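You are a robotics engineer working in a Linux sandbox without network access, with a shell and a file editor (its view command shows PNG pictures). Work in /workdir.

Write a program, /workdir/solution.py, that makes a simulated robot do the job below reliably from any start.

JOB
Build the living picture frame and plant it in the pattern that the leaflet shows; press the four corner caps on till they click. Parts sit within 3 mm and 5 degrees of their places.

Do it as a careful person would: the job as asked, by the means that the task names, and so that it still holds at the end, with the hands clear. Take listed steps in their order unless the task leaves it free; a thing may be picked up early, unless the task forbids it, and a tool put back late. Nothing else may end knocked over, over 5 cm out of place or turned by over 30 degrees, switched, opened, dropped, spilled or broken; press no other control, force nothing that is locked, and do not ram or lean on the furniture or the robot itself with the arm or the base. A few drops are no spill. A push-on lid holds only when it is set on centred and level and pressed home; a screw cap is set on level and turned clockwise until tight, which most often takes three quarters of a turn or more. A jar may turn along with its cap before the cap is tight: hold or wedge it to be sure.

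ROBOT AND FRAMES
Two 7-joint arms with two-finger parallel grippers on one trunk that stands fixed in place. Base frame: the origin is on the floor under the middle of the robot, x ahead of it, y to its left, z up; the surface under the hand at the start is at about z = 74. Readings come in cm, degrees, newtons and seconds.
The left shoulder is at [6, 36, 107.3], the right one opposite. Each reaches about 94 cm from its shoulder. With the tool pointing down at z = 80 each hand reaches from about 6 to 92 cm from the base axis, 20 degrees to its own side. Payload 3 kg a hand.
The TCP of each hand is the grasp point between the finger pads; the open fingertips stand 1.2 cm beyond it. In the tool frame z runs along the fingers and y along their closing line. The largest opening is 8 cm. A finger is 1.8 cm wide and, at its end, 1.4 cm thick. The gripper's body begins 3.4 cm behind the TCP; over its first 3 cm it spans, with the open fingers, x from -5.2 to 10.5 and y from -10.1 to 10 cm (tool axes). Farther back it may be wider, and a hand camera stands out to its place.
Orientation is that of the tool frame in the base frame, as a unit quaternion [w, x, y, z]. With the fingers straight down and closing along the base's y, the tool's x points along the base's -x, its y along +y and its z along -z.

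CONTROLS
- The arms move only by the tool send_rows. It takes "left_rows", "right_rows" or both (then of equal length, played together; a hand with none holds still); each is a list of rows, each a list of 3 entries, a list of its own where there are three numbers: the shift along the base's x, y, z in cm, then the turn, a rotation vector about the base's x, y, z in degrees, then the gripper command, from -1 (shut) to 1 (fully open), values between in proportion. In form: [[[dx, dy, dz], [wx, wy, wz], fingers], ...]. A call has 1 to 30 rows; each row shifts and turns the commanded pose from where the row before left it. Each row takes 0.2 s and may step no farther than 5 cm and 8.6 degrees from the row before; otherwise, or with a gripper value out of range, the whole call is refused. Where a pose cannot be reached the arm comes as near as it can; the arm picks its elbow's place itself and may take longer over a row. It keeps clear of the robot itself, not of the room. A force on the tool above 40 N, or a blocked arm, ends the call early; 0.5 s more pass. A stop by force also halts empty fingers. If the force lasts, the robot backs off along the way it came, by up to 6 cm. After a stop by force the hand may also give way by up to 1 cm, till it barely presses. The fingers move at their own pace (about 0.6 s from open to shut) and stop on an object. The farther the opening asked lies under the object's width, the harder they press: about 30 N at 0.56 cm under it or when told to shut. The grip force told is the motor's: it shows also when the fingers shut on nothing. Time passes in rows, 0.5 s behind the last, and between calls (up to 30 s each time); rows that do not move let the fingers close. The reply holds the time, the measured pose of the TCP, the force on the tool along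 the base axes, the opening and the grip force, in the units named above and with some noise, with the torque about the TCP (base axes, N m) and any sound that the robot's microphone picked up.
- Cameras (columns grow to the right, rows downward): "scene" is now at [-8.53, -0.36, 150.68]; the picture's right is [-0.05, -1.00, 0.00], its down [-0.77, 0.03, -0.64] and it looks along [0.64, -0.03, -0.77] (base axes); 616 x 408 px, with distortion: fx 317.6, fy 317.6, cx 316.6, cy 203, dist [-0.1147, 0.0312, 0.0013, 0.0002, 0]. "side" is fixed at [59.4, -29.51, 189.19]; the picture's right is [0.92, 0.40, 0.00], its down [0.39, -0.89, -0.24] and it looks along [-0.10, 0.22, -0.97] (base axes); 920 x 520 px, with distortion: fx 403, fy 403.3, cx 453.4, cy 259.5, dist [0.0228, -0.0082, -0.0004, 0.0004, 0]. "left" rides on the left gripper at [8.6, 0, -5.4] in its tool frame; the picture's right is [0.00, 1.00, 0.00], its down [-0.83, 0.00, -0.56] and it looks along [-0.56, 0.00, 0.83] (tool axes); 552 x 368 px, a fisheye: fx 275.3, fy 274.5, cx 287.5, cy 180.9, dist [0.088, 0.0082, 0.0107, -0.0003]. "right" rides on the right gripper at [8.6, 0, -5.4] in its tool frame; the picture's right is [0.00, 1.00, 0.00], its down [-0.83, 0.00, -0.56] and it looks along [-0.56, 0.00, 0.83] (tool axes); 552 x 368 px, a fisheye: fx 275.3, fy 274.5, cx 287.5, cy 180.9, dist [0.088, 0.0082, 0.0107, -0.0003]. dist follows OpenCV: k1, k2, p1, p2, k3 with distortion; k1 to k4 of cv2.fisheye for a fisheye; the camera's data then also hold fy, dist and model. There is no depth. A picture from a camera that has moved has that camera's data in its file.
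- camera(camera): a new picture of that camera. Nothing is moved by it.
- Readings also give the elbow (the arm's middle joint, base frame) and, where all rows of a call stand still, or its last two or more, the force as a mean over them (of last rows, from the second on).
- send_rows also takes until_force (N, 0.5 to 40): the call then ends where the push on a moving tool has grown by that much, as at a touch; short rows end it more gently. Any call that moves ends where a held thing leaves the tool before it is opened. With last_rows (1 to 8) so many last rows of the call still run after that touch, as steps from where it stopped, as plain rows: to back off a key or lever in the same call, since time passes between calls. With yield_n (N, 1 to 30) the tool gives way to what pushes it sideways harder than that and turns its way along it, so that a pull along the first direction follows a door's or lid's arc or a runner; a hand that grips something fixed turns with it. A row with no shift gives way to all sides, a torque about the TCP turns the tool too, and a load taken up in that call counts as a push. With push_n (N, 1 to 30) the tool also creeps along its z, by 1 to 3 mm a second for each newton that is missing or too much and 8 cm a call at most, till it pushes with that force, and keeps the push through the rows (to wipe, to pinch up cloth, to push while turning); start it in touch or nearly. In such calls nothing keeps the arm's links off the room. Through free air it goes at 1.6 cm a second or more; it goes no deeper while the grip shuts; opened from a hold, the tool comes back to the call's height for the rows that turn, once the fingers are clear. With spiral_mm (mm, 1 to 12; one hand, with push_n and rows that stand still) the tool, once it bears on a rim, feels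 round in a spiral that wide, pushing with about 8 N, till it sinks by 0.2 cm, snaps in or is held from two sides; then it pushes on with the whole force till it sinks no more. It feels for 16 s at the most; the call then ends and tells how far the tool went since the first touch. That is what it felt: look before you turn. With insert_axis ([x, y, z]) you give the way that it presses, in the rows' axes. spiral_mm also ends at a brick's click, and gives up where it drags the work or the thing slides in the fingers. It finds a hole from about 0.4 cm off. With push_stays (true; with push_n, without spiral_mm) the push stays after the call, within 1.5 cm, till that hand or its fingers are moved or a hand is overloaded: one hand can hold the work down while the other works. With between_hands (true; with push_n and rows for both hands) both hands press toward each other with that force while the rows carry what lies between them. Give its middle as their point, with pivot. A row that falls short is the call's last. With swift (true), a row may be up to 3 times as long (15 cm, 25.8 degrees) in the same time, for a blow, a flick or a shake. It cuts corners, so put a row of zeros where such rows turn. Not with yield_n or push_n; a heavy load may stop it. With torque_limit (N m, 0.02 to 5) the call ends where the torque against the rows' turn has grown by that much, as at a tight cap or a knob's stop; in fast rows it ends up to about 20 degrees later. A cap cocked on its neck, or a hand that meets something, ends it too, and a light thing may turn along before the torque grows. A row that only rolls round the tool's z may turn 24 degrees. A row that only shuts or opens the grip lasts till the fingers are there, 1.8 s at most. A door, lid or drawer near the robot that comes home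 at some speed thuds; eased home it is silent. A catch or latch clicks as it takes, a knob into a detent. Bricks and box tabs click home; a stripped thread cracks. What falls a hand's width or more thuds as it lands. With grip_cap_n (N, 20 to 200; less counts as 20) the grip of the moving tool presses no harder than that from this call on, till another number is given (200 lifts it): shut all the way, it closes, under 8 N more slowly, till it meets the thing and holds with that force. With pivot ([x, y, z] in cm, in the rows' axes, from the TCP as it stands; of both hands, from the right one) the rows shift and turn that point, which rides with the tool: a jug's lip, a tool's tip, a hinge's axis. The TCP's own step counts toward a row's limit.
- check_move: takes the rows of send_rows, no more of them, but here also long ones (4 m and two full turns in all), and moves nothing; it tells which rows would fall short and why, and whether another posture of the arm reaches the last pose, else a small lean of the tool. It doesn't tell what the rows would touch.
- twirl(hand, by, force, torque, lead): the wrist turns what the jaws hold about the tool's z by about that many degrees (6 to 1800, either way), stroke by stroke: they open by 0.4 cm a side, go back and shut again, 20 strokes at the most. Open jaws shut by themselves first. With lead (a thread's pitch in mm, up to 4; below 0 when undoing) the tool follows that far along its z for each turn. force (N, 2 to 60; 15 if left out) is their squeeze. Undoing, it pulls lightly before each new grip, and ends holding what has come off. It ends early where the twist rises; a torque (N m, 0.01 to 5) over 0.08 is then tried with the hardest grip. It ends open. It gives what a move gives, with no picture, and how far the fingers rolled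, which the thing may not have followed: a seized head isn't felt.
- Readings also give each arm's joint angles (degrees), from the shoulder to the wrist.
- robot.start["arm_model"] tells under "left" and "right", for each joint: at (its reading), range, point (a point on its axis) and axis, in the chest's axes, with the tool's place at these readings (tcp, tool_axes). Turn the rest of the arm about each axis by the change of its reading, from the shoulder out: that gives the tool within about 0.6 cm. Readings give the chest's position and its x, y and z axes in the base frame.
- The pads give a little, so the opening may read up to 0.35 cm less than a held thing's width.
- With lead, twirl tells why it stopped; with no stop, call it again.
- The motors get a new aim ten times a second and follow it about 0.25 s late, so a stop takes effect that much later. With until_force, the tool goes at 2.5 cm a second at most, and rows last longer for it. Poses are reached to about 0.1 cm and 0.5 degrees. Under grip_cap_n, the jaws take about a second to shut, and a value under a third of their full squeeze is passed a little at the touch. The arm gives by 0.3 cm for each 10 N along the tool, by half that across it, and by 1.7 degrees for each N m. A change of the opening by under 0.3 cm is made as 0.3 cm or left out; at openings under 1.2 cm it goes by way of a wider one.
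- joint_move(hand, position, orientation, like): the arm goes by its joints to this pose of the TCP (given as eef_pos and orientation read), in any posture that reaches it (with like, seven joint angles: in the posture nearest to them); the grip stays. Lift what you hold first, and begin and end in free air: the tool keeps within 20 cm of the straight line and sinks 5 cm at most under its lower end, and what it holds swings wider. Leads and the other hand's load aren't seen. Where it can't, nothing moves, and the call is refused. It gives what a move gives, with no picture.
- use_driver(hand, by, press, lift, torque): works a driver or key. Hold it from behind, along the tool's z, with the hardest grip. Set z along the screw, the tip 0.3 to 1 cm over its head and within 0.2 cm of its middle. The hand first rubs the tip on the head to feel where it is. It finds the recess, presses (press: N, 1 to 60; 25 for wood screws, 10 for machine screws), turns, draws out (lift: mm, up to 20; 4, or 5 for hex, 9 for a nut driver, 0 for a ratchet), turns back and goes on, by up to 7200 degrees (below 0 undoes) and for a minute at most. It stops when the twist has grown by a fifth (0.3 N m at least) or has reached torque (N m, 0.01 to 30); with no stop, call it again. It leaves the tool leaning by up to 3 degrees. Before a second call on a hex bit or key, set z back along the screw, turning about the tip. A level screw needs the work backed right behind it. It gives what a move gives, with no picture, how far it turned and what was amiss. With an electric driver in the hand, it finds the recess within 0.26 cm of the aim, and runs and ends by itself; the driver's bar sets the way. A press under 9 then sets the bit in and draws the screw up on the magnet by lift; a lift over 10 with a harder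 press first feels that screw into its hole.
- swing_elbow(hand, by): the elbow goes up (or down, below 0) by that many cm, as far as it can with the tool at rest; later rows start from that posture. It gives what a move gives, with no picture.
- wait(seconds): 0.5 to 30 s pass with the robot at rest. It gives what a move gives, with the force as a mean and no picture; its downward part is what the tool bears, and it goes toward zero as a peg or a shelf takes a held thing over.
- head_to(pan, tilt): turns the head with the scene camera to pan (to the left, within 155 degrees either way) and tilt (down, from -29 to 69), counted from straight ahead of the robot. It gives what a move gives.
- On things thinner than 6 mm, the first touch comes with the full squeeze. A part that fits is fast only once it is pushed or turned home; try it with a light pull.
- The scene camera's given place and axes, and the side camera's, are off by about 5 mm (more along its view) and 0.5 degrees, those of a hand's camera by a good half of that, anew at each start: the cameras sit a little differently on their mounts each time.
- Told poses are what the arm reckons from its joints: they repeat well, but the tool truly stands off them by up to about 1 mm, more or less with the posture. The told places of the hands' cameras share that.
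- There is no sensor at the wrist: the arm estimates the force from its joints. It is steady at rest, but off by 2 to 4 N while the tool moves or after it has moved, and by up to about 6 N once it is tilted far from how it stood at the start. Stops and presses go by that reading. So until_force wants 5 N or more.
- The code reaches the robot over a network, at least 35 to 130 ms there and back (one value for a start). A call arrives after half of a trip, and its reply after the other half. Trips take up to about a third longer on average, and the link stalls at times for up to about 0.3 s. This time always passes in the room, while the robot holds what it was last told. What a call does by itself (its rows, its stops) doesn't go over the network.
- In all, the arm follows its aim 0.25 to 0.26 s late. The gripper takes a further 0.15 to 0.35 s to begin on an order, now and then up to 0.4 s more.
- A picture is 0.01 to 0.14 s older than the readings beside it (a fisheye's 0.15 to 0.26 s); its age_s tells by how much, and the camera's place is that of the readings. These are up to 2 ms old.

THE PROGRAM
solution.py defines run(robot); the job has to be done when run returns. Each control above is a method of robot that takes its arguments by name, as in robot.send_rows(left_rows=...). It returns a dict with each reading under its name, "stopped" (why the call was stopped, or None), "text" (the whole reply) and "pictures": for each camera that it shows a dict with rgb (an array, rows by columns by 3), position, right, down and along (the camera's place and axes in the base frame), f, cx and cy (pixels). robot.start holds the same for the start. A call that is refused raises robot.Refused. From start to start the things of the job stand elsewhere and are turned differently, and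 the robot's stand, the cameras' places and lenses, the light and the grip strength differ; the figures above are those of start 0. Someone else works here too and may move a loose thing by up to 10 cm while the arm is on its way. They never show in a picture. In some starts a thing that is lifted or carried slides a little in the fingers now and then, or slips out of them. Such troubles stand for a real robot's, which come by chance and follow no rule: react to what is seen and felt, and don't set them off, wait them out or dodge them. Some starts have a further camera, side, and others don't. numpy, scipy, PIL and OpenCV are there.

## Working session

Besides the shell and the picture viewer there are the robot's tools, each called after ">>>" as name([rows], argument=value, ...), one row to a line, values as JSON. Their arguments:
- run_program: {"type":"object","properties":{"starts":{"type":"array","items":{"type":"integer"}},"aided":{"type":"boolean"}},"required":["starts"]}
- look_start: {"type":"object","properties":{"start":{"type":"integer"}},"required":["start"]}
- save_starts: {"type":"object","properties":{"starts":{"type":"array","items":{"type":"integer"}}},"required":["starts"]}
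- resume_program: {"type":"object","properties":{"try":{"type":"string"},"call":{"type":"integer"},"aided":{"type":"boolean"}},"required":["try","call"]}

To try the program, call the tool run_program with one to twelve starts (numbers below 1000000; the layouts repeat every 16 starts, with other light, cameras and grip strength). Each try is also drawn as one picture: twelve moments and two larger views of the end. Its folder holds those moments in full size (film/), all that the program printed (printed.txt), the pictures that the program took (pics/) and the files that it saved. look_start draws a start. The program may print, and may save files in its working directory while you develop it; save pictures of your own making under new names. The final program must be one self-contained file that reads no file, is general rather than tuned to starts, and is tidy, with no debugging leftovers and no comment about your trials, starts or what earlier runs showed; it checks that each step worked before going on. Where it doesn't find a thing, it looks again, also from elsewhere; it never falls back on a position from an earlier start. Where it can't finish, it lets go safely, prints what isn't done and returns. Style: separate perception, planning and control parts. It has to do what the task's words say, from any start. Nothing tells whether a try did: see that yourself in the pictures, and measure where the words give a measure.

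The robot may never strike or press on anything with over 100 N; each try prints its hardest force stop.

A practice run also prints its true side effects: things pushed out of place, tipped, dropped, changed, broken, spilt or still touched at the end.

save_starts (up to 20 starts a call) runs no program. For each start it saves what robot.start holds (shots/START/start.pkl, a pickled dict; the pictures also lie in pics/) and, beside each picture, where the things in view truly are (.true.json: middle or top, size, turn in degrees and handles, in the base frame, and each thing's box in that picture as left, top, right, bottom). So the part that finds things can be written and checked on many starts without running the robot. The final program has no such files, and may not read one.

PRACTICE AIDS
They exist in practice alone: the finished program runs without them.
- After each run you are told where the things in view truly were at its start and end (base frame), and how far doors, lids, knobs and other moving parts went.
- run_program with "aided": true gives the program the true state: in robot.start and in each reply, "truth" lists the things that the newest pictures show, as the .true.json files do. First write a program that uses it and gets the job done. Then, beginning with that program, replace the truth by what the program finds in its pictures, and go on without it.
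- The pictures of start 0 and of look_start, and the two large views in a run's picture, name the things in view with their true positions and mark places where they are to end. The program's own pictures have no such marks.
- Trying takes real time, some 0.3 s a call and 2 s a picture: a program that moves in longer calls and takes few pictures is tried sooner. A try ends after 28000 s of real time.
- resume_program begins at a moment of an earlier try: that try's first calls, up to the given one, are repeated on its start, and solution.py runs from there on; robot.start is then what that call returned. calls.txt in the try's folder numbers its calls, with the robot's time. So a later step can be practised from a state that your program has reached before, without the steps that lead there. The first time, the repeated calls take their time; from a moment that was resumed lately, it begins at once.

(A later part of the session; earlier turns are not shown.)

```bash
cd /workdir; cat src/60_plan.py
```

```text
# ======================================================================
# Planning
# ======================================================================

HOVER = 6.5             # how far the open hand stays back from a part for the last look
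CARRY_LEVEL = 6.8       # of a carried part's lowest point, over the board
PLUG_DROPS = (2.3, 2.8)  # the fingers do not fit into a cell, so a plug is let go this far over its seat
LEAST_GAP = 0.1
HANDS_APART = 1.0
PRESSES_PER_SLOT = 3


def tool_attitude(yaw, pitch=0.0):
    return turn(Z, yaw) @ turn(Y, pitch) @ POINTING_DOWN


def drawn_back(poses, length=HOVER):
    return poses @ shift(0, 0, -length)


class Reach:
    """What one arm can do, by a simple model: a sphere for the wrist and a range for the tool's roll."""

    def __init__(self, shoulder):
        self.shoulder, self.side = np.asarray(shoulder, float), np.sign(shoulder[1])

    def yaw_and_roll(self, poses):
        """The tool's yaw, counted so that the arm can follow it, and the roll that it asks of the wrist."""
        out = drawn_back(poses, 20.7)[..., :3, 3] - self.shoulder
        bearing = np.degrees(np.arctan2(out[..., 1], out[..., 0]))
        axes = poses @ POINTING_DOWN.T
        yaw = np.degrees(np.arctan2(axes[..., 1, 0] - axes[..., 0, 1], axes[..., 0, 0] + axes[..., 1, 1]))
        roll = (yaw - bearing + 45 * self.side + 180) % 360 - 180 - 45 * self.side
        return bearing + roll, roll

    def strain(self, poses):
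        """A cost for each tool pose, endless where the arm cannot take it."""
        out = drawn_back(poses, 20.7)[..., :3, 3] - self.shoulder
        axial = (out * poses[..., :3, 2]).sum(-1)
        stretch = np.hypot(axial, np.sqrt((out * out).sum(-1) - axial ** 2) - 8.8)
        roll, tilt = self.yaw_and_roll(poses)[1], angle_between(poses[..., :3, 2], -Z)
        twist = np.abs(roll + 45 * self.side)
        cost = ((stretch - np.clip(stretch, 28, 65)) / 3.5) ** 2 + (roll / 140) ** 2 + (tilt / 25) ** 2
        cost += (np.maximum(twist - 120, 0) / 20) ** 2
        return np.where((stretch > 23.5) & (stretch < 70.8) & (twist < 152) & (tilt < 56), cost, np.inf)

    def sweep(self, waypoints):
        """Closely spaced poses along straight lines through the waypoints."""
        yaws = self.yaw_and_roll(np.array(waypoints))[0]
        states = np.array([np.r_[pose[:3, 3], rotation_vector(pose @ inverse(tool_attitude(yaw))), yaw]
                           for pose, yaw in zip(waypoints, yaws)])
        dense = [states[:1]]
        for start, end in zip(states, states[1:]):
            count = int(max(np.linalg.norm((end - start)[:3]), np.linalg.norm((end - start)[3:]) / 3)) + 1
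            dense.append(np.linspace(start, end, count + 1)[1:])
        dense = np.concatenate(dense)
        return small_motion(dense[:, :6]) @ tool_attitude(dense[:, 6])


def find_route(reach, start, goal, body, obstacles, inner_x):
    """A free path for the hand and its load: straight, over the top, or round by the robot's side."""
    top = max(start[2, 3], goal[2, 3])
    for rise, inward in [(None, False), *itertools.product((0, 3, 7), (False, True)), (14, True), (22, False)]:
        via = [] if rise is None else [raised(pose, top + rise - pose[2, 3]) for pose in (start, goal)]
        if inward:
            via[1:1] = [shift(min(inner_x - pose[0, 3], 0), 0, 0) @ pose for pose in via]
        path = reach.sweep([start, *via, goal])
        gaps = body.clearance(obstacles, path, 2.5)
        wanted = np.min([gaps[end] - 0.15 + 0.25 * np.linalg.norm(path[:, :3, 3] - path[end, :3, 3], axis=1)
                         for end in (0, -1)], axis=0)
        strain = reach.strain(path)
        if (gaps >= np.minimum(wanted, 1.0)).all() and (np.isfinite(strain).all() or not np.isfinite(strain[0])):
            return path
    return None


def vantage(reach, target, span, yaw, pitch, obstacles):
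    """A tool pose whose camera looks at the target from about this direction and distance, or None."""
    for extra, turned, lowered in sorted(itertools.product((0, 4, 9), (1, 0.6, 0.2), (0, 10, 20, 30, 40)),
                                         key=lambda change: 2 * change[0] + 50 * (1 - change[1]) + change[2]):
        camera = make_pose((tool_attitude(yaw * turned, pitch - lowered) @ CAMERA_MOUNT)[:3, :3], target)
        pose = drawn_back(camera, span + extra) @ inverse(CAMERA_MOUNT)
        if reach.strain(pose) < 7 and hand_boxes(8.0).clearance(obstacles, pose[None])[0] > 1.5:
            return pose
    return None


@dataclass(eq=False)
class Grips:
    """The ways to hold a part across one of its widths: tool poses in its frame, and what speaks against each."""
    width: float
    tools: np.ndarray
    costs: np.ndarray


@cache
def grips_of(kind):
    closings = [[Y]] if kind is PLUG else [[Y], [Z, -Z]]
    return [grips_across(kind, axes) for axes in closings]


def grips_across(kind, closings):
    width = 2 * kind.half @ np.abs(closings[0])
    count = int((kind.half[0] - 0.9) / 0.7)
    offsets = 0.7 * np.arange(-count, count + 1) if kind.is_slat else np.arange(-2, 3) * 0.3 * kind.half[0] ** 0.5
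    tools, costs = [], []
    for closing, lean, (rank, bite) in itertools.product(closings, range(0, 360, 10), enumerate(kind.bites)):
        approach = carry(turn(closing, lean), X)
        if abs(approach[0]) > (0.7 if kind.is_slat else 0.0 if closing[2] else 1.0) + 1e-6:
            continue
        surface = np.min(kind.half / np.maximum(np.abs(approach), 1e-6))
        axes = np.array([np.cross(closing, approach), closing, approach]).T
        sideways, reluctance = (X, 0.2) if kind.is_slat else (axes[:, 0], 4.0)
        for offset in offsets:
            tools.append(make_pose(axes, offset * sideways + approach * (bite - FINGERTIP - surface)))
            costs.append(0.5 * rank + reluctance * offset ** 2 / kind.half[0])
    tools, costs = np.array(tools), np.array(costs)
    pads = [plane_grid(shift(0, side * (width / 2 - 0.3), 0.3) @ turn(X, 90), 0.8, 0.8, 0.2).reshape(-1, 3)
            for side in (-1, 1)]
    contact = np.min([kind.body.contain(carry(tools, pad).reshape(-1, 3)).reshape(len(tools), -1).mean(1)
                      for pad in pads], axis=0)
    end_unseen = carry(inverse(tools), kind.body.corners().reshape(-1, 3))[..., 0].max(1) > 8.35
    costs += 1.0 - contact / contact.max() + 4.0 * end_unseen
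    keep = (contact > 0.3 * contact.max()) & ((PALM + CAMERA_BODY).clearance(kind.solid, tools) > 0.15)
    return Grips(width, tools[keep], costs[keep])


@dataclass(eq=False)
class Leg:
    """One hand's share in moving a part: how it holds the part, and where it takes it."""
    arm: "Arm"
    grasp: np.ndarray
    width: float
    opening: float
    goal: np.ndarray
    cost: float
    skew: float = 0.0

    def tool_at(self, part):
        return part.pose @ turn(X, self.skew) @ self.grasp


def release_opening(kind, width):
    return width + (0.45 if kind is PLUG else 0.9)


def rate_grips(reach, grips, poses, opening, obstacles):
    """For each pose of a part and each grip, what it costs to have the hand there and to come and go."""
    tools = poses[:, None] @ grips.tools
    stages = (tools, drawn_back(tools), raised(tools, HOVER))
    costs, downward = np.full(tools.shape[:2], np.inf), tools[..., 2, 2] < -0.5
    costs[downward] = np.max([reach.strain(stage[downward]) for stage in stages], axis=0)
    near, hand = obstacles.near(poses[:, :3, 3].mean(0), 45), hand_boxes(opening)
    for stage in stages:
        fit = np.isfinite(costs)
        gaps = hand.clearance(near, stage[fit], 1.0)
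        costs[fit] += np.where(gaps > LEAST_GAP, 0.25 / (np.abs(gaps) + 0.15) - 0.25 / 1.15, np.inf)
    return costs


def pick_options(arm, part, grips, obstacles):
    """For each grip: the cost of taking the part so, the twin of its pose that is meant, and the opening.

    A slat at the end of the arm's reach is taken askew; the closing fingers then tip it a little.
    """
    kind = part.kind
    ways = [(0, 2.2, 0.0), (0, 1.3, 0.4), (0, 0.7, 1.2)]
    if kind.is_slat and np.linalg.norm((part.place - arm.reach.shoulder)[:2]) > 76:
        ways += [(skew, 3.0, abs(skew) / 6) for skew in (-20, -14, -8, 8, 14, 20)]
    skews, margins, _ = np.array(ways).T
    costs = np.concatenate([rate_grips(arm.reach, grips, part.pose @ turn(X, skew) @ kind.twins,
                                       grips.width + margin, obstacles) + extra for skew, margin, extra in ways])
    way, twin = np.divmod(costs.argmin(0), kind.symmetry)
    return costs.min(0) + grips.costs, kind.twins[twin], grips.width + margins[way], skews[way]


def place_options(arm, kind, grips, goals, obstacles):
    """For each grip: the cost of setting the part down so, and the goal that suits it."""
    poses, extras = map(np.array, zip(*goals))
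    costs = rate_grips(arm.reach, grips, poses, release_opening(kind, grips.width), obstacles) + extras[:, None]
    return costs.min(0), poses[costs.argmin(0)]


def plan_direct(arms, part, goals, obstacles):
    """The best single leg that takes a part to one of the goals, each a pose with a cost; or None."""
    legs = []
    for arm, grips in itertools.product(arms, grips_of(part.kind)):
        taking, twins, openings, skews = pick_options(arm, part, grips, obstacles)
        if np.isfinite(taking).any():
            placing, poses = place_options(arm, part.kind, grips, goals, obstacles)
            best = (taking + placing).argmin()
            crossing = np.maximum(-arm.reach.side * part.place[1], 0) / 6
            legs.append(Leg(arm, twins[best] @ grips.tools[best], grips.width, openings[best],
                            poses[best] @ inverse(twins[best]), (taking + placing)[best] + crossing, skews[best]))
    return min((leg for leg in legs if np.isfinite(leg.cost)), key=lambda leg: leg.cost, default=None)


def plan_handover(arms, part, goals, obstacles, meeting):
    """Two legs that roll a slat over by passing it from hand to hand at the meeting point; or None."""
    kind, plans = part.kind, []
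    for (giver, taker), (given, taken) in itertools.product((arms, arms[::-1]), itertools.permutations(grips_of(kind))):
        taking, twins, openings, skews = pick_options(giver, part, given, obstacles)
        placing, poses = place_options(taker, kind, taken, goals, obstacles)
        if not (np.isfinite(taking).any() and np.isfinite(placing).any()):
            continue
        opening = taken.width + 2.2
        for yaw, roll in itertools.product(range(0, 360, 45), (45, 135, 225, 315)):
            middle = shift(meeting) @ turn(Z, yaw) @ turn(X, roll)
            costs = []
            for arm, grips, cost in ((giver, given, taking), (taker, taken, placing + taken.costs)):
                tools = middle @ grips.tools
                own_side = drawn_back(tools, 20.7)[:, 1, 3] * arm.reach.side > 4
                costs.append(cost + np.where(own_side, arm.reach.strain(tools), np.inf))
            seconds = np.flatnonzero(np.isfinite(costs[1]))
            for first in np.argsort(costs[0])[:min(25, np.isfinite(costs[0]).sum()) * bool(len(seconds))]:
                other = hand_boxes(given.width + 2.2).moved(given.tools[first])
                gaps = hand_boxes(opening).clearance(other, taken.tools[seconds], 3.0)
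                totals = costs[0][first] + costs[1][seconds] + np.where(gaps > HANDS_APART, 3.0 - gaps, np.inf)
                second, twin = seconds[totals.argmin()], twins[first]
                plans.append([Leg(giver, twin @ given.tools[first], given.width, openings[first],
                                  middle @ inverse(twin), totals.min(), skews[first]),
                              Leg(taker, twin @ taken.tools[second], taken.width, opening,
                                  poses[second] @ inverse(twin), 0.0)])
    return min((legs for legs in plans if np.isfinite(legs[0].cost)), key=lambda legs: legs[0].cost, default=None)


def slot_goals(slot, board):
    drops = PLUG_DROPS if slot.kind is PLUG else (0.0,)
    return [(raised(board @ slot.pose @ twin, drop), 2.0 * rank)
            for rank, drop in enumerate(drops) for twin in slot.kind.twins]


def free_spots(scene, part):
    """Poses of the part upright on free places of the mat, those near the board and the robot first."""
    bench, kind, obstacles = scene.bench, part.kind, scene.obstacles(part)
    x0, x1, y0, y1 = np.add(bench.mat, (5, -5, 6, -6))
    spots = np.array([bench.site @ shift(x, y, kind.half[2] - BOARD_THICKNESS) @ turn(Z, yaw)
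                      for x in np.arange(x0, x1, 2.0) for y in np.arange(y0, y1, 2.0)
                      for yaw in ((0, 90) if kind.is_slat else (0,))])
    room = Boxes([shift(0, 0, 2.5)], [(kind.half[0] + 1.5, 4.2, 2.2 + kind.half[2])]) if kind.is_slat \
        else Boxes([shift(0, 0, 2.5)], [(kind.half[0] + 2.5, kind.half[0] + 2.5, 2.2 + kind.half[2])])
    spots = spots[room.clearance(obstacles, spots, 0.5) > 0]
    local = carry(inverse(bench.site), spots[:, :3, 3])
    ends = carry(inverse(bench.site) @ spots, np.array([X, -X]) * kind.half[0])[..., 0]
    order = np.argsort(np.hypot(local[:, 0] + 8, 0.5 * local[:, 1]) + 0.2 * np.abs(spots[:, 1, 3] - part.place[1]))
    chosen = []
    for spot in spots[order][ends[order].min(1) > bench.mat[0] + 1]:
        if len(chosen) < 8 and all(distance(spot, other) > 6 for other in chosen):
            chosen.append(spot)
    return chosen


def resting_goals(bench, part, spot):
    """Ways to leave a part on a spot so that it ends upright, or at least nearer to that."""
    kind = part.kind
    if kind.is_slat:
        rolls = (90, -90) if part.tilt > 135 else (0,)
        attitudes = [(twin @ turn(X, roll), 0.0) for twin in kind.twins for roll in rolls]
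    else:
        tilts = (90, 100, 110, 120) if part.tilt > 135 else (0, 10, 20, 30) if part.tilt > 30 else (0,)
        attitudes = [(turn(Z, yaw) @ turn(Y, side * tilt), 0.8 * rank)
                     for yaw in range(0, 360, 45) for rank, tilt in enumerate(tilts) for side in (-1, 1)]
    return [(grounded(bench, kind, spot @ attitude), cost) for attitude, cost in attitudes]


def shifting_goals(bench, part, spot):
    """Ways to leave a part on a spot with the same side up; flat if the hand can manage that."""
    goals = []
    for pose, cost in ((laid_flat(bench, part.kind, part.pose), 0.0), (part.pose, 3.0)):
        turned = turned_in_place(make_pose(pose[:3, :3], spot[:3, 3]), turn(Z, np.arange(0, 360, 15)))
        goals += [(goal, cost) for goal in grounded(bench, part.kind, turned)
                  if not part.kind.is_slat or abs(unit(goal[:2, 0]) @ spot[:2, 0]) > 0.99]
    return goals


def with_twins(kind, goals):
    """The goals, each in the two of its like attitudes in which the fingers close most nearly level."""
    return [(twin, cost) for goal, cost in goals for twin in sorted(goal @ kind.twins, key=lambda pose: abs(pose[2, 1]))[:2]]


@dataclass(eq=False)
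class Transfer:
    """How a part is to be moved: into a slot, or without one to a better place or attitude."""
    part: Part
    legs: list
    slot: Slot = None


@dataclass(eq=False)
class Press:
    """How a part that stands in the mouth of its slot is to be pushed home with the shut fingertips."""
    part: Part
    arm: "Arm"
    tool: np.ndarray
    depth: float
    slot: Slot


def plan_straight_in(scene, arms, pairs):
    for slot in dict.fromkeys(slot for slot, _ in pairs):
        plans = [Transfer(part, [leg], slot) for own, part in pairs if own is slot and part.tilt < 45
                 and (leg := plan_direct(arms, part, slot_goals(slot, scene.bench.board), scene.obstacles(part)))]
        if plans:
            return min(plans, key=lambda plan: plan.legs[0].cost)
    return None


def plan_by_stages(scene, arms, slot, part):
    """The first move for a part that one hand cannot take into its slot in one go; or None."""
    bench = scene.bench
    meeting = (np.clip(bench.board[0, 3] - 12, 46, 54), 0.0, bench.level + 15)
    goals, obstacles = slot_goals(slot, bench.board), scene.obstacles(part)
    rolled = part.kind.is_slat and part.tilt > 45
    if rolled and (legs := plan_handover(arms, part, goals, obstacles, meeting)):
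        return Transfer(part, legs, slot)
    spots = (spot for spot in free_spots(scene, part) if plan_direct(arms, Part(part.kind, spot), goals, obstacles))
    for spot in itertools.islice(spots, 3):
        resting = resting_goals(bench, part, spot)
        if rolled and (legs := plan_handover(arms, part, resting, obstacles, meeting)):
            return Transfer(part, legs)
        if not rolled and (leg := plan_direct(arms, part, resting, obstacles)):
            return Transfer(part, [leg])
    return None


def plan_shift(scene, arms, part):
    """A move that takes a part, as it lies, to a free spot; or None."""
    for spot in [spot for spot in free_spots(scene, part) if distance(spot, part.pose) > 3][:4]:
        if leg := plan_direct(arms, part, with_twins(part.kind, shifting_goals(scene.bench, part, spot)), scene.obstacles(part)):
            return Transfer(part, [leg])
    return None


def plan_press(scene, arms, slot, part):
    """A push on the highest place of a part's top, if the part stands in the mouth of this slot; or None."""
    seat = scene.bench.board @ slot.pose
    offset, turned = (part.pose - seat)[:3, 3], slot.misfit(scene.bench.board, part.pose)[1]
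    if np.linalg.norm(offset[:2]) > (1.2 if part.kind is PLUG else 0.5) or offset[2] > part.kind.entry - 0.5 \
            or turned > (15 if part.kind.is_slat else 30) or slot.presses >= PRESSES_PER_SLOT:
        return None
    x, y, z = part.kind.half
    spots = rectangle(x - 0.4, y - 0.4, z) if part.kind is PLUG else rectangle(max(x - 2.5, 0), 0, z)
    point = max(carry(part.pose, spots), key=lambda spot: spot[2])
    poses = np.array([drawn_back(shift(point) @ tool_attitude(yaw, pitch), FINGERTIP + 0.016 * abs(pitch))
                      for yaw in range(-90, 91, 15) for pitch in (0, -10, -20, -30)])
    gaps = hand_boxes(0.0).clearance(scene.obstacles(part), raised(poses, 0.4), 1.0)
    costs = np.array([arm.reach.strain(raised(poses, 4)) + arm.reach.strain(poses) for arm in arms])
    costs += np.where(gaps > LEAST_GAP, 1.0 - gaps, np.inf)
    arm, pose = np.unravel_index(costs.argmin(), costs.shape)
    return Press(part, arms[arm], poses[pose], point[2] - seat[2, 3] - z, slot) if np.isfinite(costs.min()) else None


def lies_in_the_way(scene, part):
    """Whether a loose part rests on the board, on the frame or on a part that is wanted now."""
    loose = scene.loose
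    beneath = boxes_of(other for other in scene.parts if other is not part
                       and (other not in loose or any(slot.takes(other) for slot in scene.open_slots)))
    beneath += BOARD.solid.moved(scene.bench.board)
    return part.kind.body.clearance(beneath, raised(part.pose, -0.8)[None])[0] < -0.4


def candidate_plans(scene, arms):
    """What could be done next, the most pressing first; None stands for what cannot be done."""
    for slot in scene.open_slots:
        parts = [slot.part] if slot.part else filter(slot.takes, scene.loose)
        yield from (plan_press(scene, arms, slot, part) for part in parts)
    in_the_way = sorted((part for part in scene.loose if lies_in_the_way(scene, part)), key=lambda part: -part.place[2])
    for parts in [[part] for part in in_the_way] + [scene.loose]:
        pairs = [(slot, part) for slot in scene.open_slots for part in parts if not slot.part and slot.takes(part)]
        yield plan_straight_in(scene, arms, pairs)
        first_slots = {part: slot for slot, part in reversed(pairs)}
        yield from (plan_by_stages(scene, arms, slot, part) for part, slot in first_slots.items())
        yield from (plan_shift(scene, arms, part) for part in (parts if len(parts) == 1 else first_slots))


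def plan_next(scene, arms):
    return next(filter(None, candidate_plans(scene, arms)), None)


def plan_lay_down(scene, arm):
    """Where the hand can leave the part that it holds: on a free spot, or else right under it."""
    part, hand = arm.load, hand_boxes(arm.width + 0.9)
    options = [goal for spot in free_spots(scene, part) for goal in shifting_goals(scene.bench, part, spot)]
    goals, costs = map(np.array, zip(*options, (grounded(scene.bench, part.kind, part.pose), 20.0)))
    gaps = hand.clearance(scene.obstacles(part), goals @ arm.grasp, 0.5)
    return goals[np.argmin(costs + arm.reach.strain(goals @ arm.grasp) - 20 * gaps)]
```

```bash
cd /workdir; cat src/70_control.py src/75_skills.py
```

```text
# ======================================================================
# Control: one arm
# ======================================================================

STRIDE, SWIVEL = 3.2, 7.5   # the longest shift and turn of a row in free air
TOUCH, FIRM = 8.0, 25.0     # newtons
PRESS_STEP = 0.22
GENTLE_GRIP, FULL_GRIP = 20, 200
USUAL_POSTURE = [10, -5, 0, 135, 0, 55, 10]


class Mishap(Exception):
    """A step did not go as planned. It names the place that is worth a new look, and a part that got lost."""

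    def __init__(self, message, place=None, lost=None):
        super().__init__(message)
        self.place, self.lost = place, lost


class Stranger(Mishap):
    """Something that is not on the list of parts lies where the hand is to go."""


def steps_between(poses):
    return np.c_[np.diff(poses[:, :3, 3], axis=0), rotation_vector(poses[1:] @ inverse(poses[:-1]))]


def pace_out(path, stride):
    """The shifts and turns of rows that follow the path, with a soft start and a soft end."""
    steps = steps_between(path)
    effort = np.maximum(np.linalg.norm(steps[:, :3], axis=1) / stride, np.linalg.norm(steps[:, 3:], axis=1) / SWIVEL)
    spent = np.r_[0, np.cumsum(effort + 1e-9)]
    for count in itertools.count(1):
        speeds = np.minimum(0.4 * np.minimum(np.arange(count) + 1, np.arange(count, 0, -1)), 1)
        if speeds.sum() >= spent[-1]:
            break
    marks = np.interp(np.r_[0, np.cumsum(speeds)] * spent[-1] / speeds.sum(), spent, np.arange(len(path)))
    index = np.minimum(marks.astype(int), len(steps) - 1)
    rest = small_motion(steps[index] * (marks - index)[:, None])
    return steps_between(make_pose(rest[:, :3, :3] @ path[index, :3, :3], path[index, :3, 3] + rest[:, :3, 3]))


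def part_way(start, end, share):
    step = inverse(start) @ end
    return start @ small_motion(share * np.r_[step[:3, 3], rotation_vector(step)])


def between_pads(kind, pose):
    """Where closing fingers leave a part that had this pose in the tool's frame: centred and square to them."""
    poses = pose @ kind.twins
    axes = np.concatenate([poses[:, :3, :3], -poses[:, :3, :3]]).transpose(0, 2, 1).reshape(-1, 3)
    pose = turned_in_place(pose, swing(axes[axes[:, 1].argmax()], Y))
    return shift(0, -pose[1, 3], 0) @ pose


class Arm:
    """An arm with its gripper and its camera, and the part that it holds."""

    def __init__(self, robot, name):
        self.robot, self.name = robot, name
        self.reach = Reach(np.add(robot.start["arm_model"][name]["point"][1], robot.start["chest position"]))
        self.eye = Eye()
        self.bias = np.zeros(3)          # where this arm reckons the board to be, less where the scene has it
        self.load, self.grasp, self.held_width = None, np.eye(4), 0.0
        self.heard = ""
        self.read(robot.start)
        self.opening = self.width

    @property
    def body(self):
        """The hand and its load, in the tool's frame."""
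        load = self.load.kind.solid.moved(inverse(self.grasp)) if self.load else Boxes()
        return hand_boxes(max(self.width, self.opening)) + load

    def rise_over(self, goal):
        """How far the held part stands over this pose."""
        return (self.load.pose - goal)[2, 3]

    def read(self, reply):
        attitude = Rotation.from_quat(np.roll(reply[f"{self.name}_orientation"], -1)).as_matrix()
        self.pose = make_pose(attitude, reply[f"{self.name}_eef_pos"])
        self.width, self.force = reply[f"{self.name}_grip_width"], np.array(reply[f"{self.name}_ft_force"])
        self.wound = abs(reply[f"{self.name}_joint angles"][2]) > 42
        self.stopped = reply.get("stopped") or ""
        self.heard += " ".join(line for line in reply.get("text", "").splitlines() if "heard" in line)
        if part := self.load:
            part.pose = self.pose @ inverse(self.grasp)
            if self.width < self.held_width - 0.5 or "left the tool" in self.stopped:
                self.load = None
                raise Mishap(f"the {part.kind.name} slipped out of the fingers", part.place, part)

    def send(self, steps, **options):
        grip = float(np.clip(self.opening / 4 - 1, -1, 1))
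        rows = [[step[:3], step[3:], grip] for step in np.asarray(steps, float).tolist()]
        for first in range(0, len(rows), 30):
            self.read(self.robot.send_rows(**{f"{self.name}_rows": rows[first:first + 30]}, **options))
            if self.stopped:
                break

    def follow(self, path, stride=STRIDE):
        self.send(pace_out(path, stride))
        if not self.stopped and distance(self.pose, path[-1]) > 0.4:
            self.send(pace_out(np.array([self.pose, path[-1]]), stride))
        if self.stopped or distance(self.pose, path[-1]) > 1.0:
            raise Mishap(f"the {self.name} arm did not get through: {self.stopped or 'it fell short'}")

    def go(self, goal, stride=STRIDE):
        self.follow(np.array([self.pose, goal]), stride)

    def unwind(self, goal):
        """Goes to the goal by the joints, into the arm's usual posture."""
        orientation = np.roll(Rotation.from_matrix(goal[:3, :3]).as_quat(), 1).tolist()
        with suppress(self.robot.Refused):
            self.read(self.robot.joint_move(hand=self.name, position=goal[:3, 3].tolist(), orientation=orientation,
                                            like=USUAL_POSTURE))

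    def feel(self, goal, force=TOUCH, stride=0.3):
        """Moves towards the goal until something pushes back this hard; tells whether something did."""
        self.send(pace_out(np.array([self.pose, goal]), stride), until_force=force)
        return bool(self.stopped)

    def feel_for_way(self, radius_mm):
        """Bears down lightly and feels round in a small spiral until what the hand holds sinks in."""
        self.send(np.zeros((4, 6)), push_n=10, spiral_mm=radius_mm, insert_axis=[0, 0, -1])

    def bear_down(self, force):
        """Presses down until something snaps home or this force is reached, and eases off again."""
        steps, self.stopped = 0, ""
        while "snap" not in self.heard and not self.stopped and steps < 12 and self.force[2] < force:
            self.send([(0, 0, -PRESS_STEP, 0, 0, 0)])
            steps += 1
        if steps > 1 and not self.stopped:
            self.send([(0, 0, (steps - 1) * PRESS_STEP, 0, 0, 0)])

    def settle(self):
        for _ in range(4):
            before = self.pose
            self.read(self.robot.wait(seconds=0.6))
            if distance(before, self.pose) < 0.05:
                break

    def look(self):
        self.settle()
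        picture = self.robot.camera(camera=self.name)["pictures"][self.name]
        return View(picture, self.eye, self.pose[:3, 3], self.width)

    def set_opening(self, opening, **options):
        self.opening = opening
        self.send(np.zeros((1, 6)), **options)

    def take_hold(self, part, width):
        """Shuts the fingers on a part and checks its width."""
        self.set_opening(0.0, grip_cap_n=GENTLE_GRIP if part.kind is PLUG else FULL_GRIP)
        self.settle()
        if not -0.4 < self.width - width < 0.3:
            raise Mishap(f"the fingers did not close on the {part.kind.name}", part.place, part)
        self.load, self.held_width = part, self.width
        self.grasp = inverse(between_pads(part.kind, inverse(self.pose) @ part.pose))

    def let_go(self, opening):
        self.load = None
        self.set_opening(opening)
# ======================================================================
# Control: what the two hands can do
# ======================================================================

NUDGES = np.array([(0, 0, 0), (0, 0, 0), (0.07, 0.07, 0), (-0.07, -0.07, 0)])   # the aims tried for a tight fit
# The last steps down to a slot: their heights, and the share of the arm's error that each takes out.
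APPROACH = ((1.5, 1), (1.1, 1), (0.7, 1 / 2), (0.35, 1 / 3))


class Hands:
    """Moves both arms about the scene: to look, to pick parts up and to put them in."""

    def __init__(self, arms, scene):
        self.arms, self.scene, self.bench = arms, scene, scene.bench

    def other(self, arm):
        return self.arms[arm is self.arms[0]]

    def nearest(self, point):
        return min(self.arms, key=lambda arm: np.linalg.norm(arm.reach.shoulder - point))

    def board_for(self, arm):
        return shift(arm.bias) @ self.bench.board

    def follow_board(self, arm, view, unsure):
        """Corrects the board's pose from a close picture; tells whether the board is still about there."""
        board = self.scene.board_in([view], self.board_for(arm), unsure.grown(0.6))
        if board is not None:
            self.scene.move_board(shift(-arm.bias) @ board)
        return board is not None

    def surroundings(self, arm):
        other = self.other(arm)
        return self.scene.obstacles(arm.load) + self.bench.clutter + other.body.moved(other.pose)

    def route(self, arm, goal):
        return find_route(arm.reach, arm.pose, goal, arm.body, self.surroundings(arm), self.bench.site[0, 3] - 10)

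    def travel(self, arm, goal, opening=None):
        if opening is not None:
            arm.opening = opening
        if (path := self.route(arm, goal)) is None:
            raise Mishap(f"there is no free way for the {arm.name} hand")
        arm.follow(path)

    def unwind(self, arm):
        """If an empty arm has wound its shoulder round, takes its hand into free air and straightens the arm there."""
        if arm.wound and not arm.load:
            free = shift(48, 26 * arm.reach.side, self.bench.level + 30)
            self.travel(arm, turned_in_place(free, arm.pose))
            arm.unwind(free @ POINTING_DOWN)

    def park(self, arm):
        home = shift(37, 38 * arm.reach.side, self.bench.level + 27) @ POINTING_DOWN
        for _ in range(2):
            self.unwind(arm)
            if distance(arm.pose, home) > 2:
                self.travel(arm, home)

    def make_ready(self, arm):
        self.park(self.other(arm))
        self.unwind(arm)

    def look_at(self, arm, target, span, yaw, pitch):
        """A picture of the target from about this distance and direction, as a list that is empty without one."""
        self.make_ready(arm)
        arm.opening = 8.0
        pose = vantage(arm.reach, target, span, yaw, pitch, self.surroundings(arm))
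        if pose is None or (path := self.route(arm, pose)) is None:
            return []
        arm.follow(path)
        return [arm.look()]

    def look_around(self, arm, target, span, start=0):
        """Pictures of the target from four sides."""
        side = arm.reach.side
        directions = ((0, 25), (side * 75, 5), (0, -15), (side * -70, 5))
        return [view for yaw, pitch in directions for view in self.look_at(arm, target, span, yaw + start, pitch)]

    def touch_board(self, arm, board):
        """The height of the board's top, felt with the shut fingers."""
        contact = raised(board @ shift(-3.5, 0, 0) @ POINTING_DOWN, FINGERTIP)
        self.travel(arm, raised(contact, 8), 0.0)
        arm.go(raised(contact, 1.5))
        touched = arm.feel(raised(contact, -1.2), stride=0.2)
        level = arm.pose[2, 3] - FINGERTIP
        arm.go(raised(contact, 8))
        return level if touched and abs(level - board[2, 3]) < 1.0 else None

    def back_off(self, arm, height=HOVER):
        """Takes the hand up, or back along its fingers if they are open and lean far."""
        tilted = not arm.load and angle_between(arm.pose[:3, 2], -Z) > 35
        arm.go(drawn_back(arm.pose, height) if tilted else raised(arm.pose, height), 1.6)

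    # ---------------------------------------------------------------- taking a part

    def pick(self, leg, part, wary=True):
        arm, scene = leg.arm, self.scene
        self.make_ready(arm)
        self.travel(arm, drawn_back(leg.tool_at(part)), leg.opening)
        view, expected = arm.look(), part.pose
        if not scene.track(part, view):
            raise Mishap(f"the {part.kind.name} is no longer where it was", part.place, part)
        if wary and scene.stranger_near(part.place, view):
            raise Stranger(f"something new lies by the {part.kind.name}", part.place)
        tool = leg.tool_at(part)
        free = hand_boxes(leg.opening).clearance(scene.obstacles(part), tool[None])[0] > 0
        if not free or distance(expected, part.pose) > 0.5:
            raise Mishap(f"the {part.kind.name} lies otherwise than planned for")
        self.grasp(leg, part)
        self.lift_out(arm)
        arm.go(raised(arm.pose, max(self.bench.level + CARRY_LEVEL - part.boxes.corners()[..., 2].min(), 1)), 2.0)

    def grasp(self, leg, part):
        arm, tool = leg.arm, leg.tool_at(part)
        arm.go(drawn_back(tool, HOVER - 0.8))
        if arm.feel(drawn_back(tool, 0.6), stride=0.5) or arm.feel(tool) and distance(arm.pose, tool) > 0.25:
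            raise Mishap(f"the fingers met something on their way to the {part.kind.name}", part.place)
        arm.take_hold(part, leg.width)

    def lift_out(self, arm):
        """Lifts the held part a little. If it is stuck in the frame and takes that along, it is put back and let go."""
        part, start = arm.load, arm.pose
        arm.go(raised(start, 1.8), 0.6)
        in_frame = part.kind.is_slat and self.bench.ground(part.place) == self.bench.level
        if in_frame and not self.follow_board(arm, arm.look(), part.boxes):
            arm.feel(start)
            arm.let_go(release_opening(part.kind, arm.width))
            raise Mishap(f"the {part.kind.name} is stuck in the frame", part.place, part)

    def check_load(self, arm):
        """Takes a picture and reads from it how the part sits in the fingers."""
        view = arm.look()
        self.scene.track_held(arm.load, view)
        arm.grasp = inverse(arm.load.pose) @ view.tool
        return view

    def hand_over(self, first, second, part):
        giver, taker = first.arm, second.arm
        self.travel(giver, first.goal @ giver.grasp)
        self.check_load(giver)
        self.travel(taker, drawn_back(second.tool_at(part)), second.opening)
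        if not self.scene.track(part, taker.look(), hand_boxes(giver.width).moved(giver.pose)):
            raise Mishap(f"the {taker.name} hand cannot see the {part.kind.name} that it is to take")
        self.grasp(second, part)
        giver.let_go(first.opening)
        giver.go(drawn_back(giver.pose), 1.6)
        self.park(giver)

    # ---------------------------------------------------------------- putting a part down

    def hover_over(self, arm, goal):
        lowest = arm.load.kind.solid.moved(goal).corners()[..., 2].min()
        self.travel(arm, raised(goal @ arm.grasp, self.bench.level + CARRY_LEVEL - lowest))

    def set_down(self, arm, goal):
        part = arm.load
        self.hover_over(arm, goal)
        arm.go(raised(goal @ arm.grasp, 2.5), 2.0)
        if arm.feel(raised(goal @ arm.grasp, -0.4)):
            arm.go(raised(arm.pose, 0.3))
        arm.let_go(release_opening(part.kind, arm.width))
        self.back_off(arm)

    def line_up(self, arm, slot, goal):
        """Brings the held part just over its way into the slot; turns its goal from the board's frame into the arm's."""
        self.hover_over(arm, self.board_for(arm) @ goal)
        if not self.follow_board(arm, self.check_load(arm), arm.load.boxes):
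            raise Mishap("the board is not where it was", self.bench.board[:3, 3])
        entry = slot.kind.entry + (slot.pose - goal)[2, 3]
        goal = self.board_for(arm) @ goal
        for height, gain in APPROACH:
            aim = raised(goal @ arm.grasp, entry + height)
            if arm.feel(part_way(raised(arm.pose, (aim - arm.pose)[2, 3]), aim, gain), stride=0.5):
                raise Mishap(f"something is in the way of the {slot}", goal[:3, 3])
        return goal

    def put_in(self, arm, slot, goal):
        part, width, slot.tried = arm.load, arm.held_width, True
        seat_it = {LONG_SIDE: self.seat_side, SHORT_SIDE: self.seat_side, CAP: self.seat_cap, PLUG: self.lower_plug,
                   LONG_DIVIDER: self.seat_divider, SHORT_DIVIDER: self.seat_divider}[slot.kind]
        for nudge in NUDGES:
            aim = self.line_up(arm, slot, shift(nudge - PLAY * slot.outwards) @ goal)
            clear, arm.heard = arm.pose[2, 3] + 1.0, ""
            if seat_it(arm, slot, aim):
                break
            self.lift_out(arm)
            arm.go(raised(arm.pose, max(clear - arm.pose[2, 3], 0.3)), 0.6)
        else:
            raise Mishap(f"the {slot} does not go in", aim[:3, 3])
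        if slot.kind is CAP and "snap" in arm.heard:
            self.scene.seat(slot, part)
            slot.clicked = True
        arm.let_go(release_opening(slot.kind, width + 0.05))
        arm.settle()
        self.back_off(arm)
        if not slot.done:
            self.check_seat(arm, slot, part)

    def hangs_level(self, arm):
        """Whether a picture shows the held slat level; one that is caught by one end tips in the fingers."""
        self.check_load(arm)
        return abs(arm.load.pose[2, 0]) * 2 * arm.load.kind.half[0] < 0.6

    def lower_into(self, arm, goal, height=-0.5, drift=np.zeros(3)):
        """Lowers the held part to this height over its goal; if it bears on a rim before, feels round for the way in."""
        kind = arm.load.kind
        caught = arm.feel(shift(drift + Z * (height - arm.rise_over(goal))) @ arm.pose)
        if caught and 0.3 < arm.rise_over(goal) < kind.entry + 0.3 and (kind is CAP or self.hangs_level(arm)):
            arm.feel_for_way(2.5)

    def seat_side(self, arm, slot, goal):
        """Threads a side on its pins and slides it down them. Once it is on, it is not pulled back: it might jam."""
        kind, outwards = slot.kind, self.bench.board[:3, :3] @ slot.outwards
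        self.lower_into(arm, goal, kind.entry - 0.3 - 0.04 * kind.half[0])
        depth = kind.entry - arm.rise_over(goal)
        if depth < 0.25 or depth < 1.2 and not self.hangs_level(arm):
            return False
        arm.send([(*(PLAY + 0.06) * outwards, 0, 0, 0)])
        self.lower_into(arm, goal, drift=0.08 * outwards)
        arm.go(raised(arm.pose, 0.15))
        return True

    def seat_divider(self, arm, slot, goal):
        self.lower_into(arm, goal)
        if arm.rise_over(goal) > 0.2:
            return False
        arm.go(raised(arm.pose, 0.25))
        return self.hangs_level(arm)

    def seat_cap(self, arm, slot, goal):
        self.lower_into(arm, goal)
        on_pin = arm.rise_over(goal) < 0.45 or "snap" in arm.heard
        if on_pin:
            arm.bear_down(FIRM)
        return on_pin

    def lower_plug(self, arm, slot, goal):
        if arm.feel(raised(arm.pose, -arm.rise_over(goal))):
            arm.go(raised(arm.pose, 0.3))
        return arm.rise_over(goal) < 0.7

    def check_seat(self, arm, slot, part):
        """Looks whether a part sits in its slot, from other sides too if one picture leaves doubt."""
        views = [arm.look()]
        self.follow_board(arm, views[0], slot.kind.solid.moved(self.bench.board @ slot.pose))
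        board = self.board_for(arm)
        for turned in (None, 60, -60):
            if turned:
                views += self.look_at(arm, raised(board @ slot.pose, 2)[:3, 3], 19, turned, 15)
            if self.scene.examine(slot, part, views, board):
                return self.scene.seat(slot, part)
        raise Mishap(f"the {slot} does not sit in its place", part.place, part)

    def press(self, plan):
        """Sets the shut fingertips on a part and presses it down; tells whether they met it."""
        arm, tool, kind = plan.arm, plan.tool, plan.part.kind
        self.make_ready(arm)
        self.travel(arm, raised(tool, 4), 0.0)
        arm.heard = ""
        touched = arm.feel(raised(tool, -plan.depth - 0.8))
        if touched and kind.is_slat and (arm.pose - tool)[2, 3] + plan.depth > 0.3:
            arm.feel_for_way(2.0)
        if touched and kind is CAP:
            arm.bear_down(FIRM)
        arm.go(raised(tool, HOVER), 1.6)
        return touched
```

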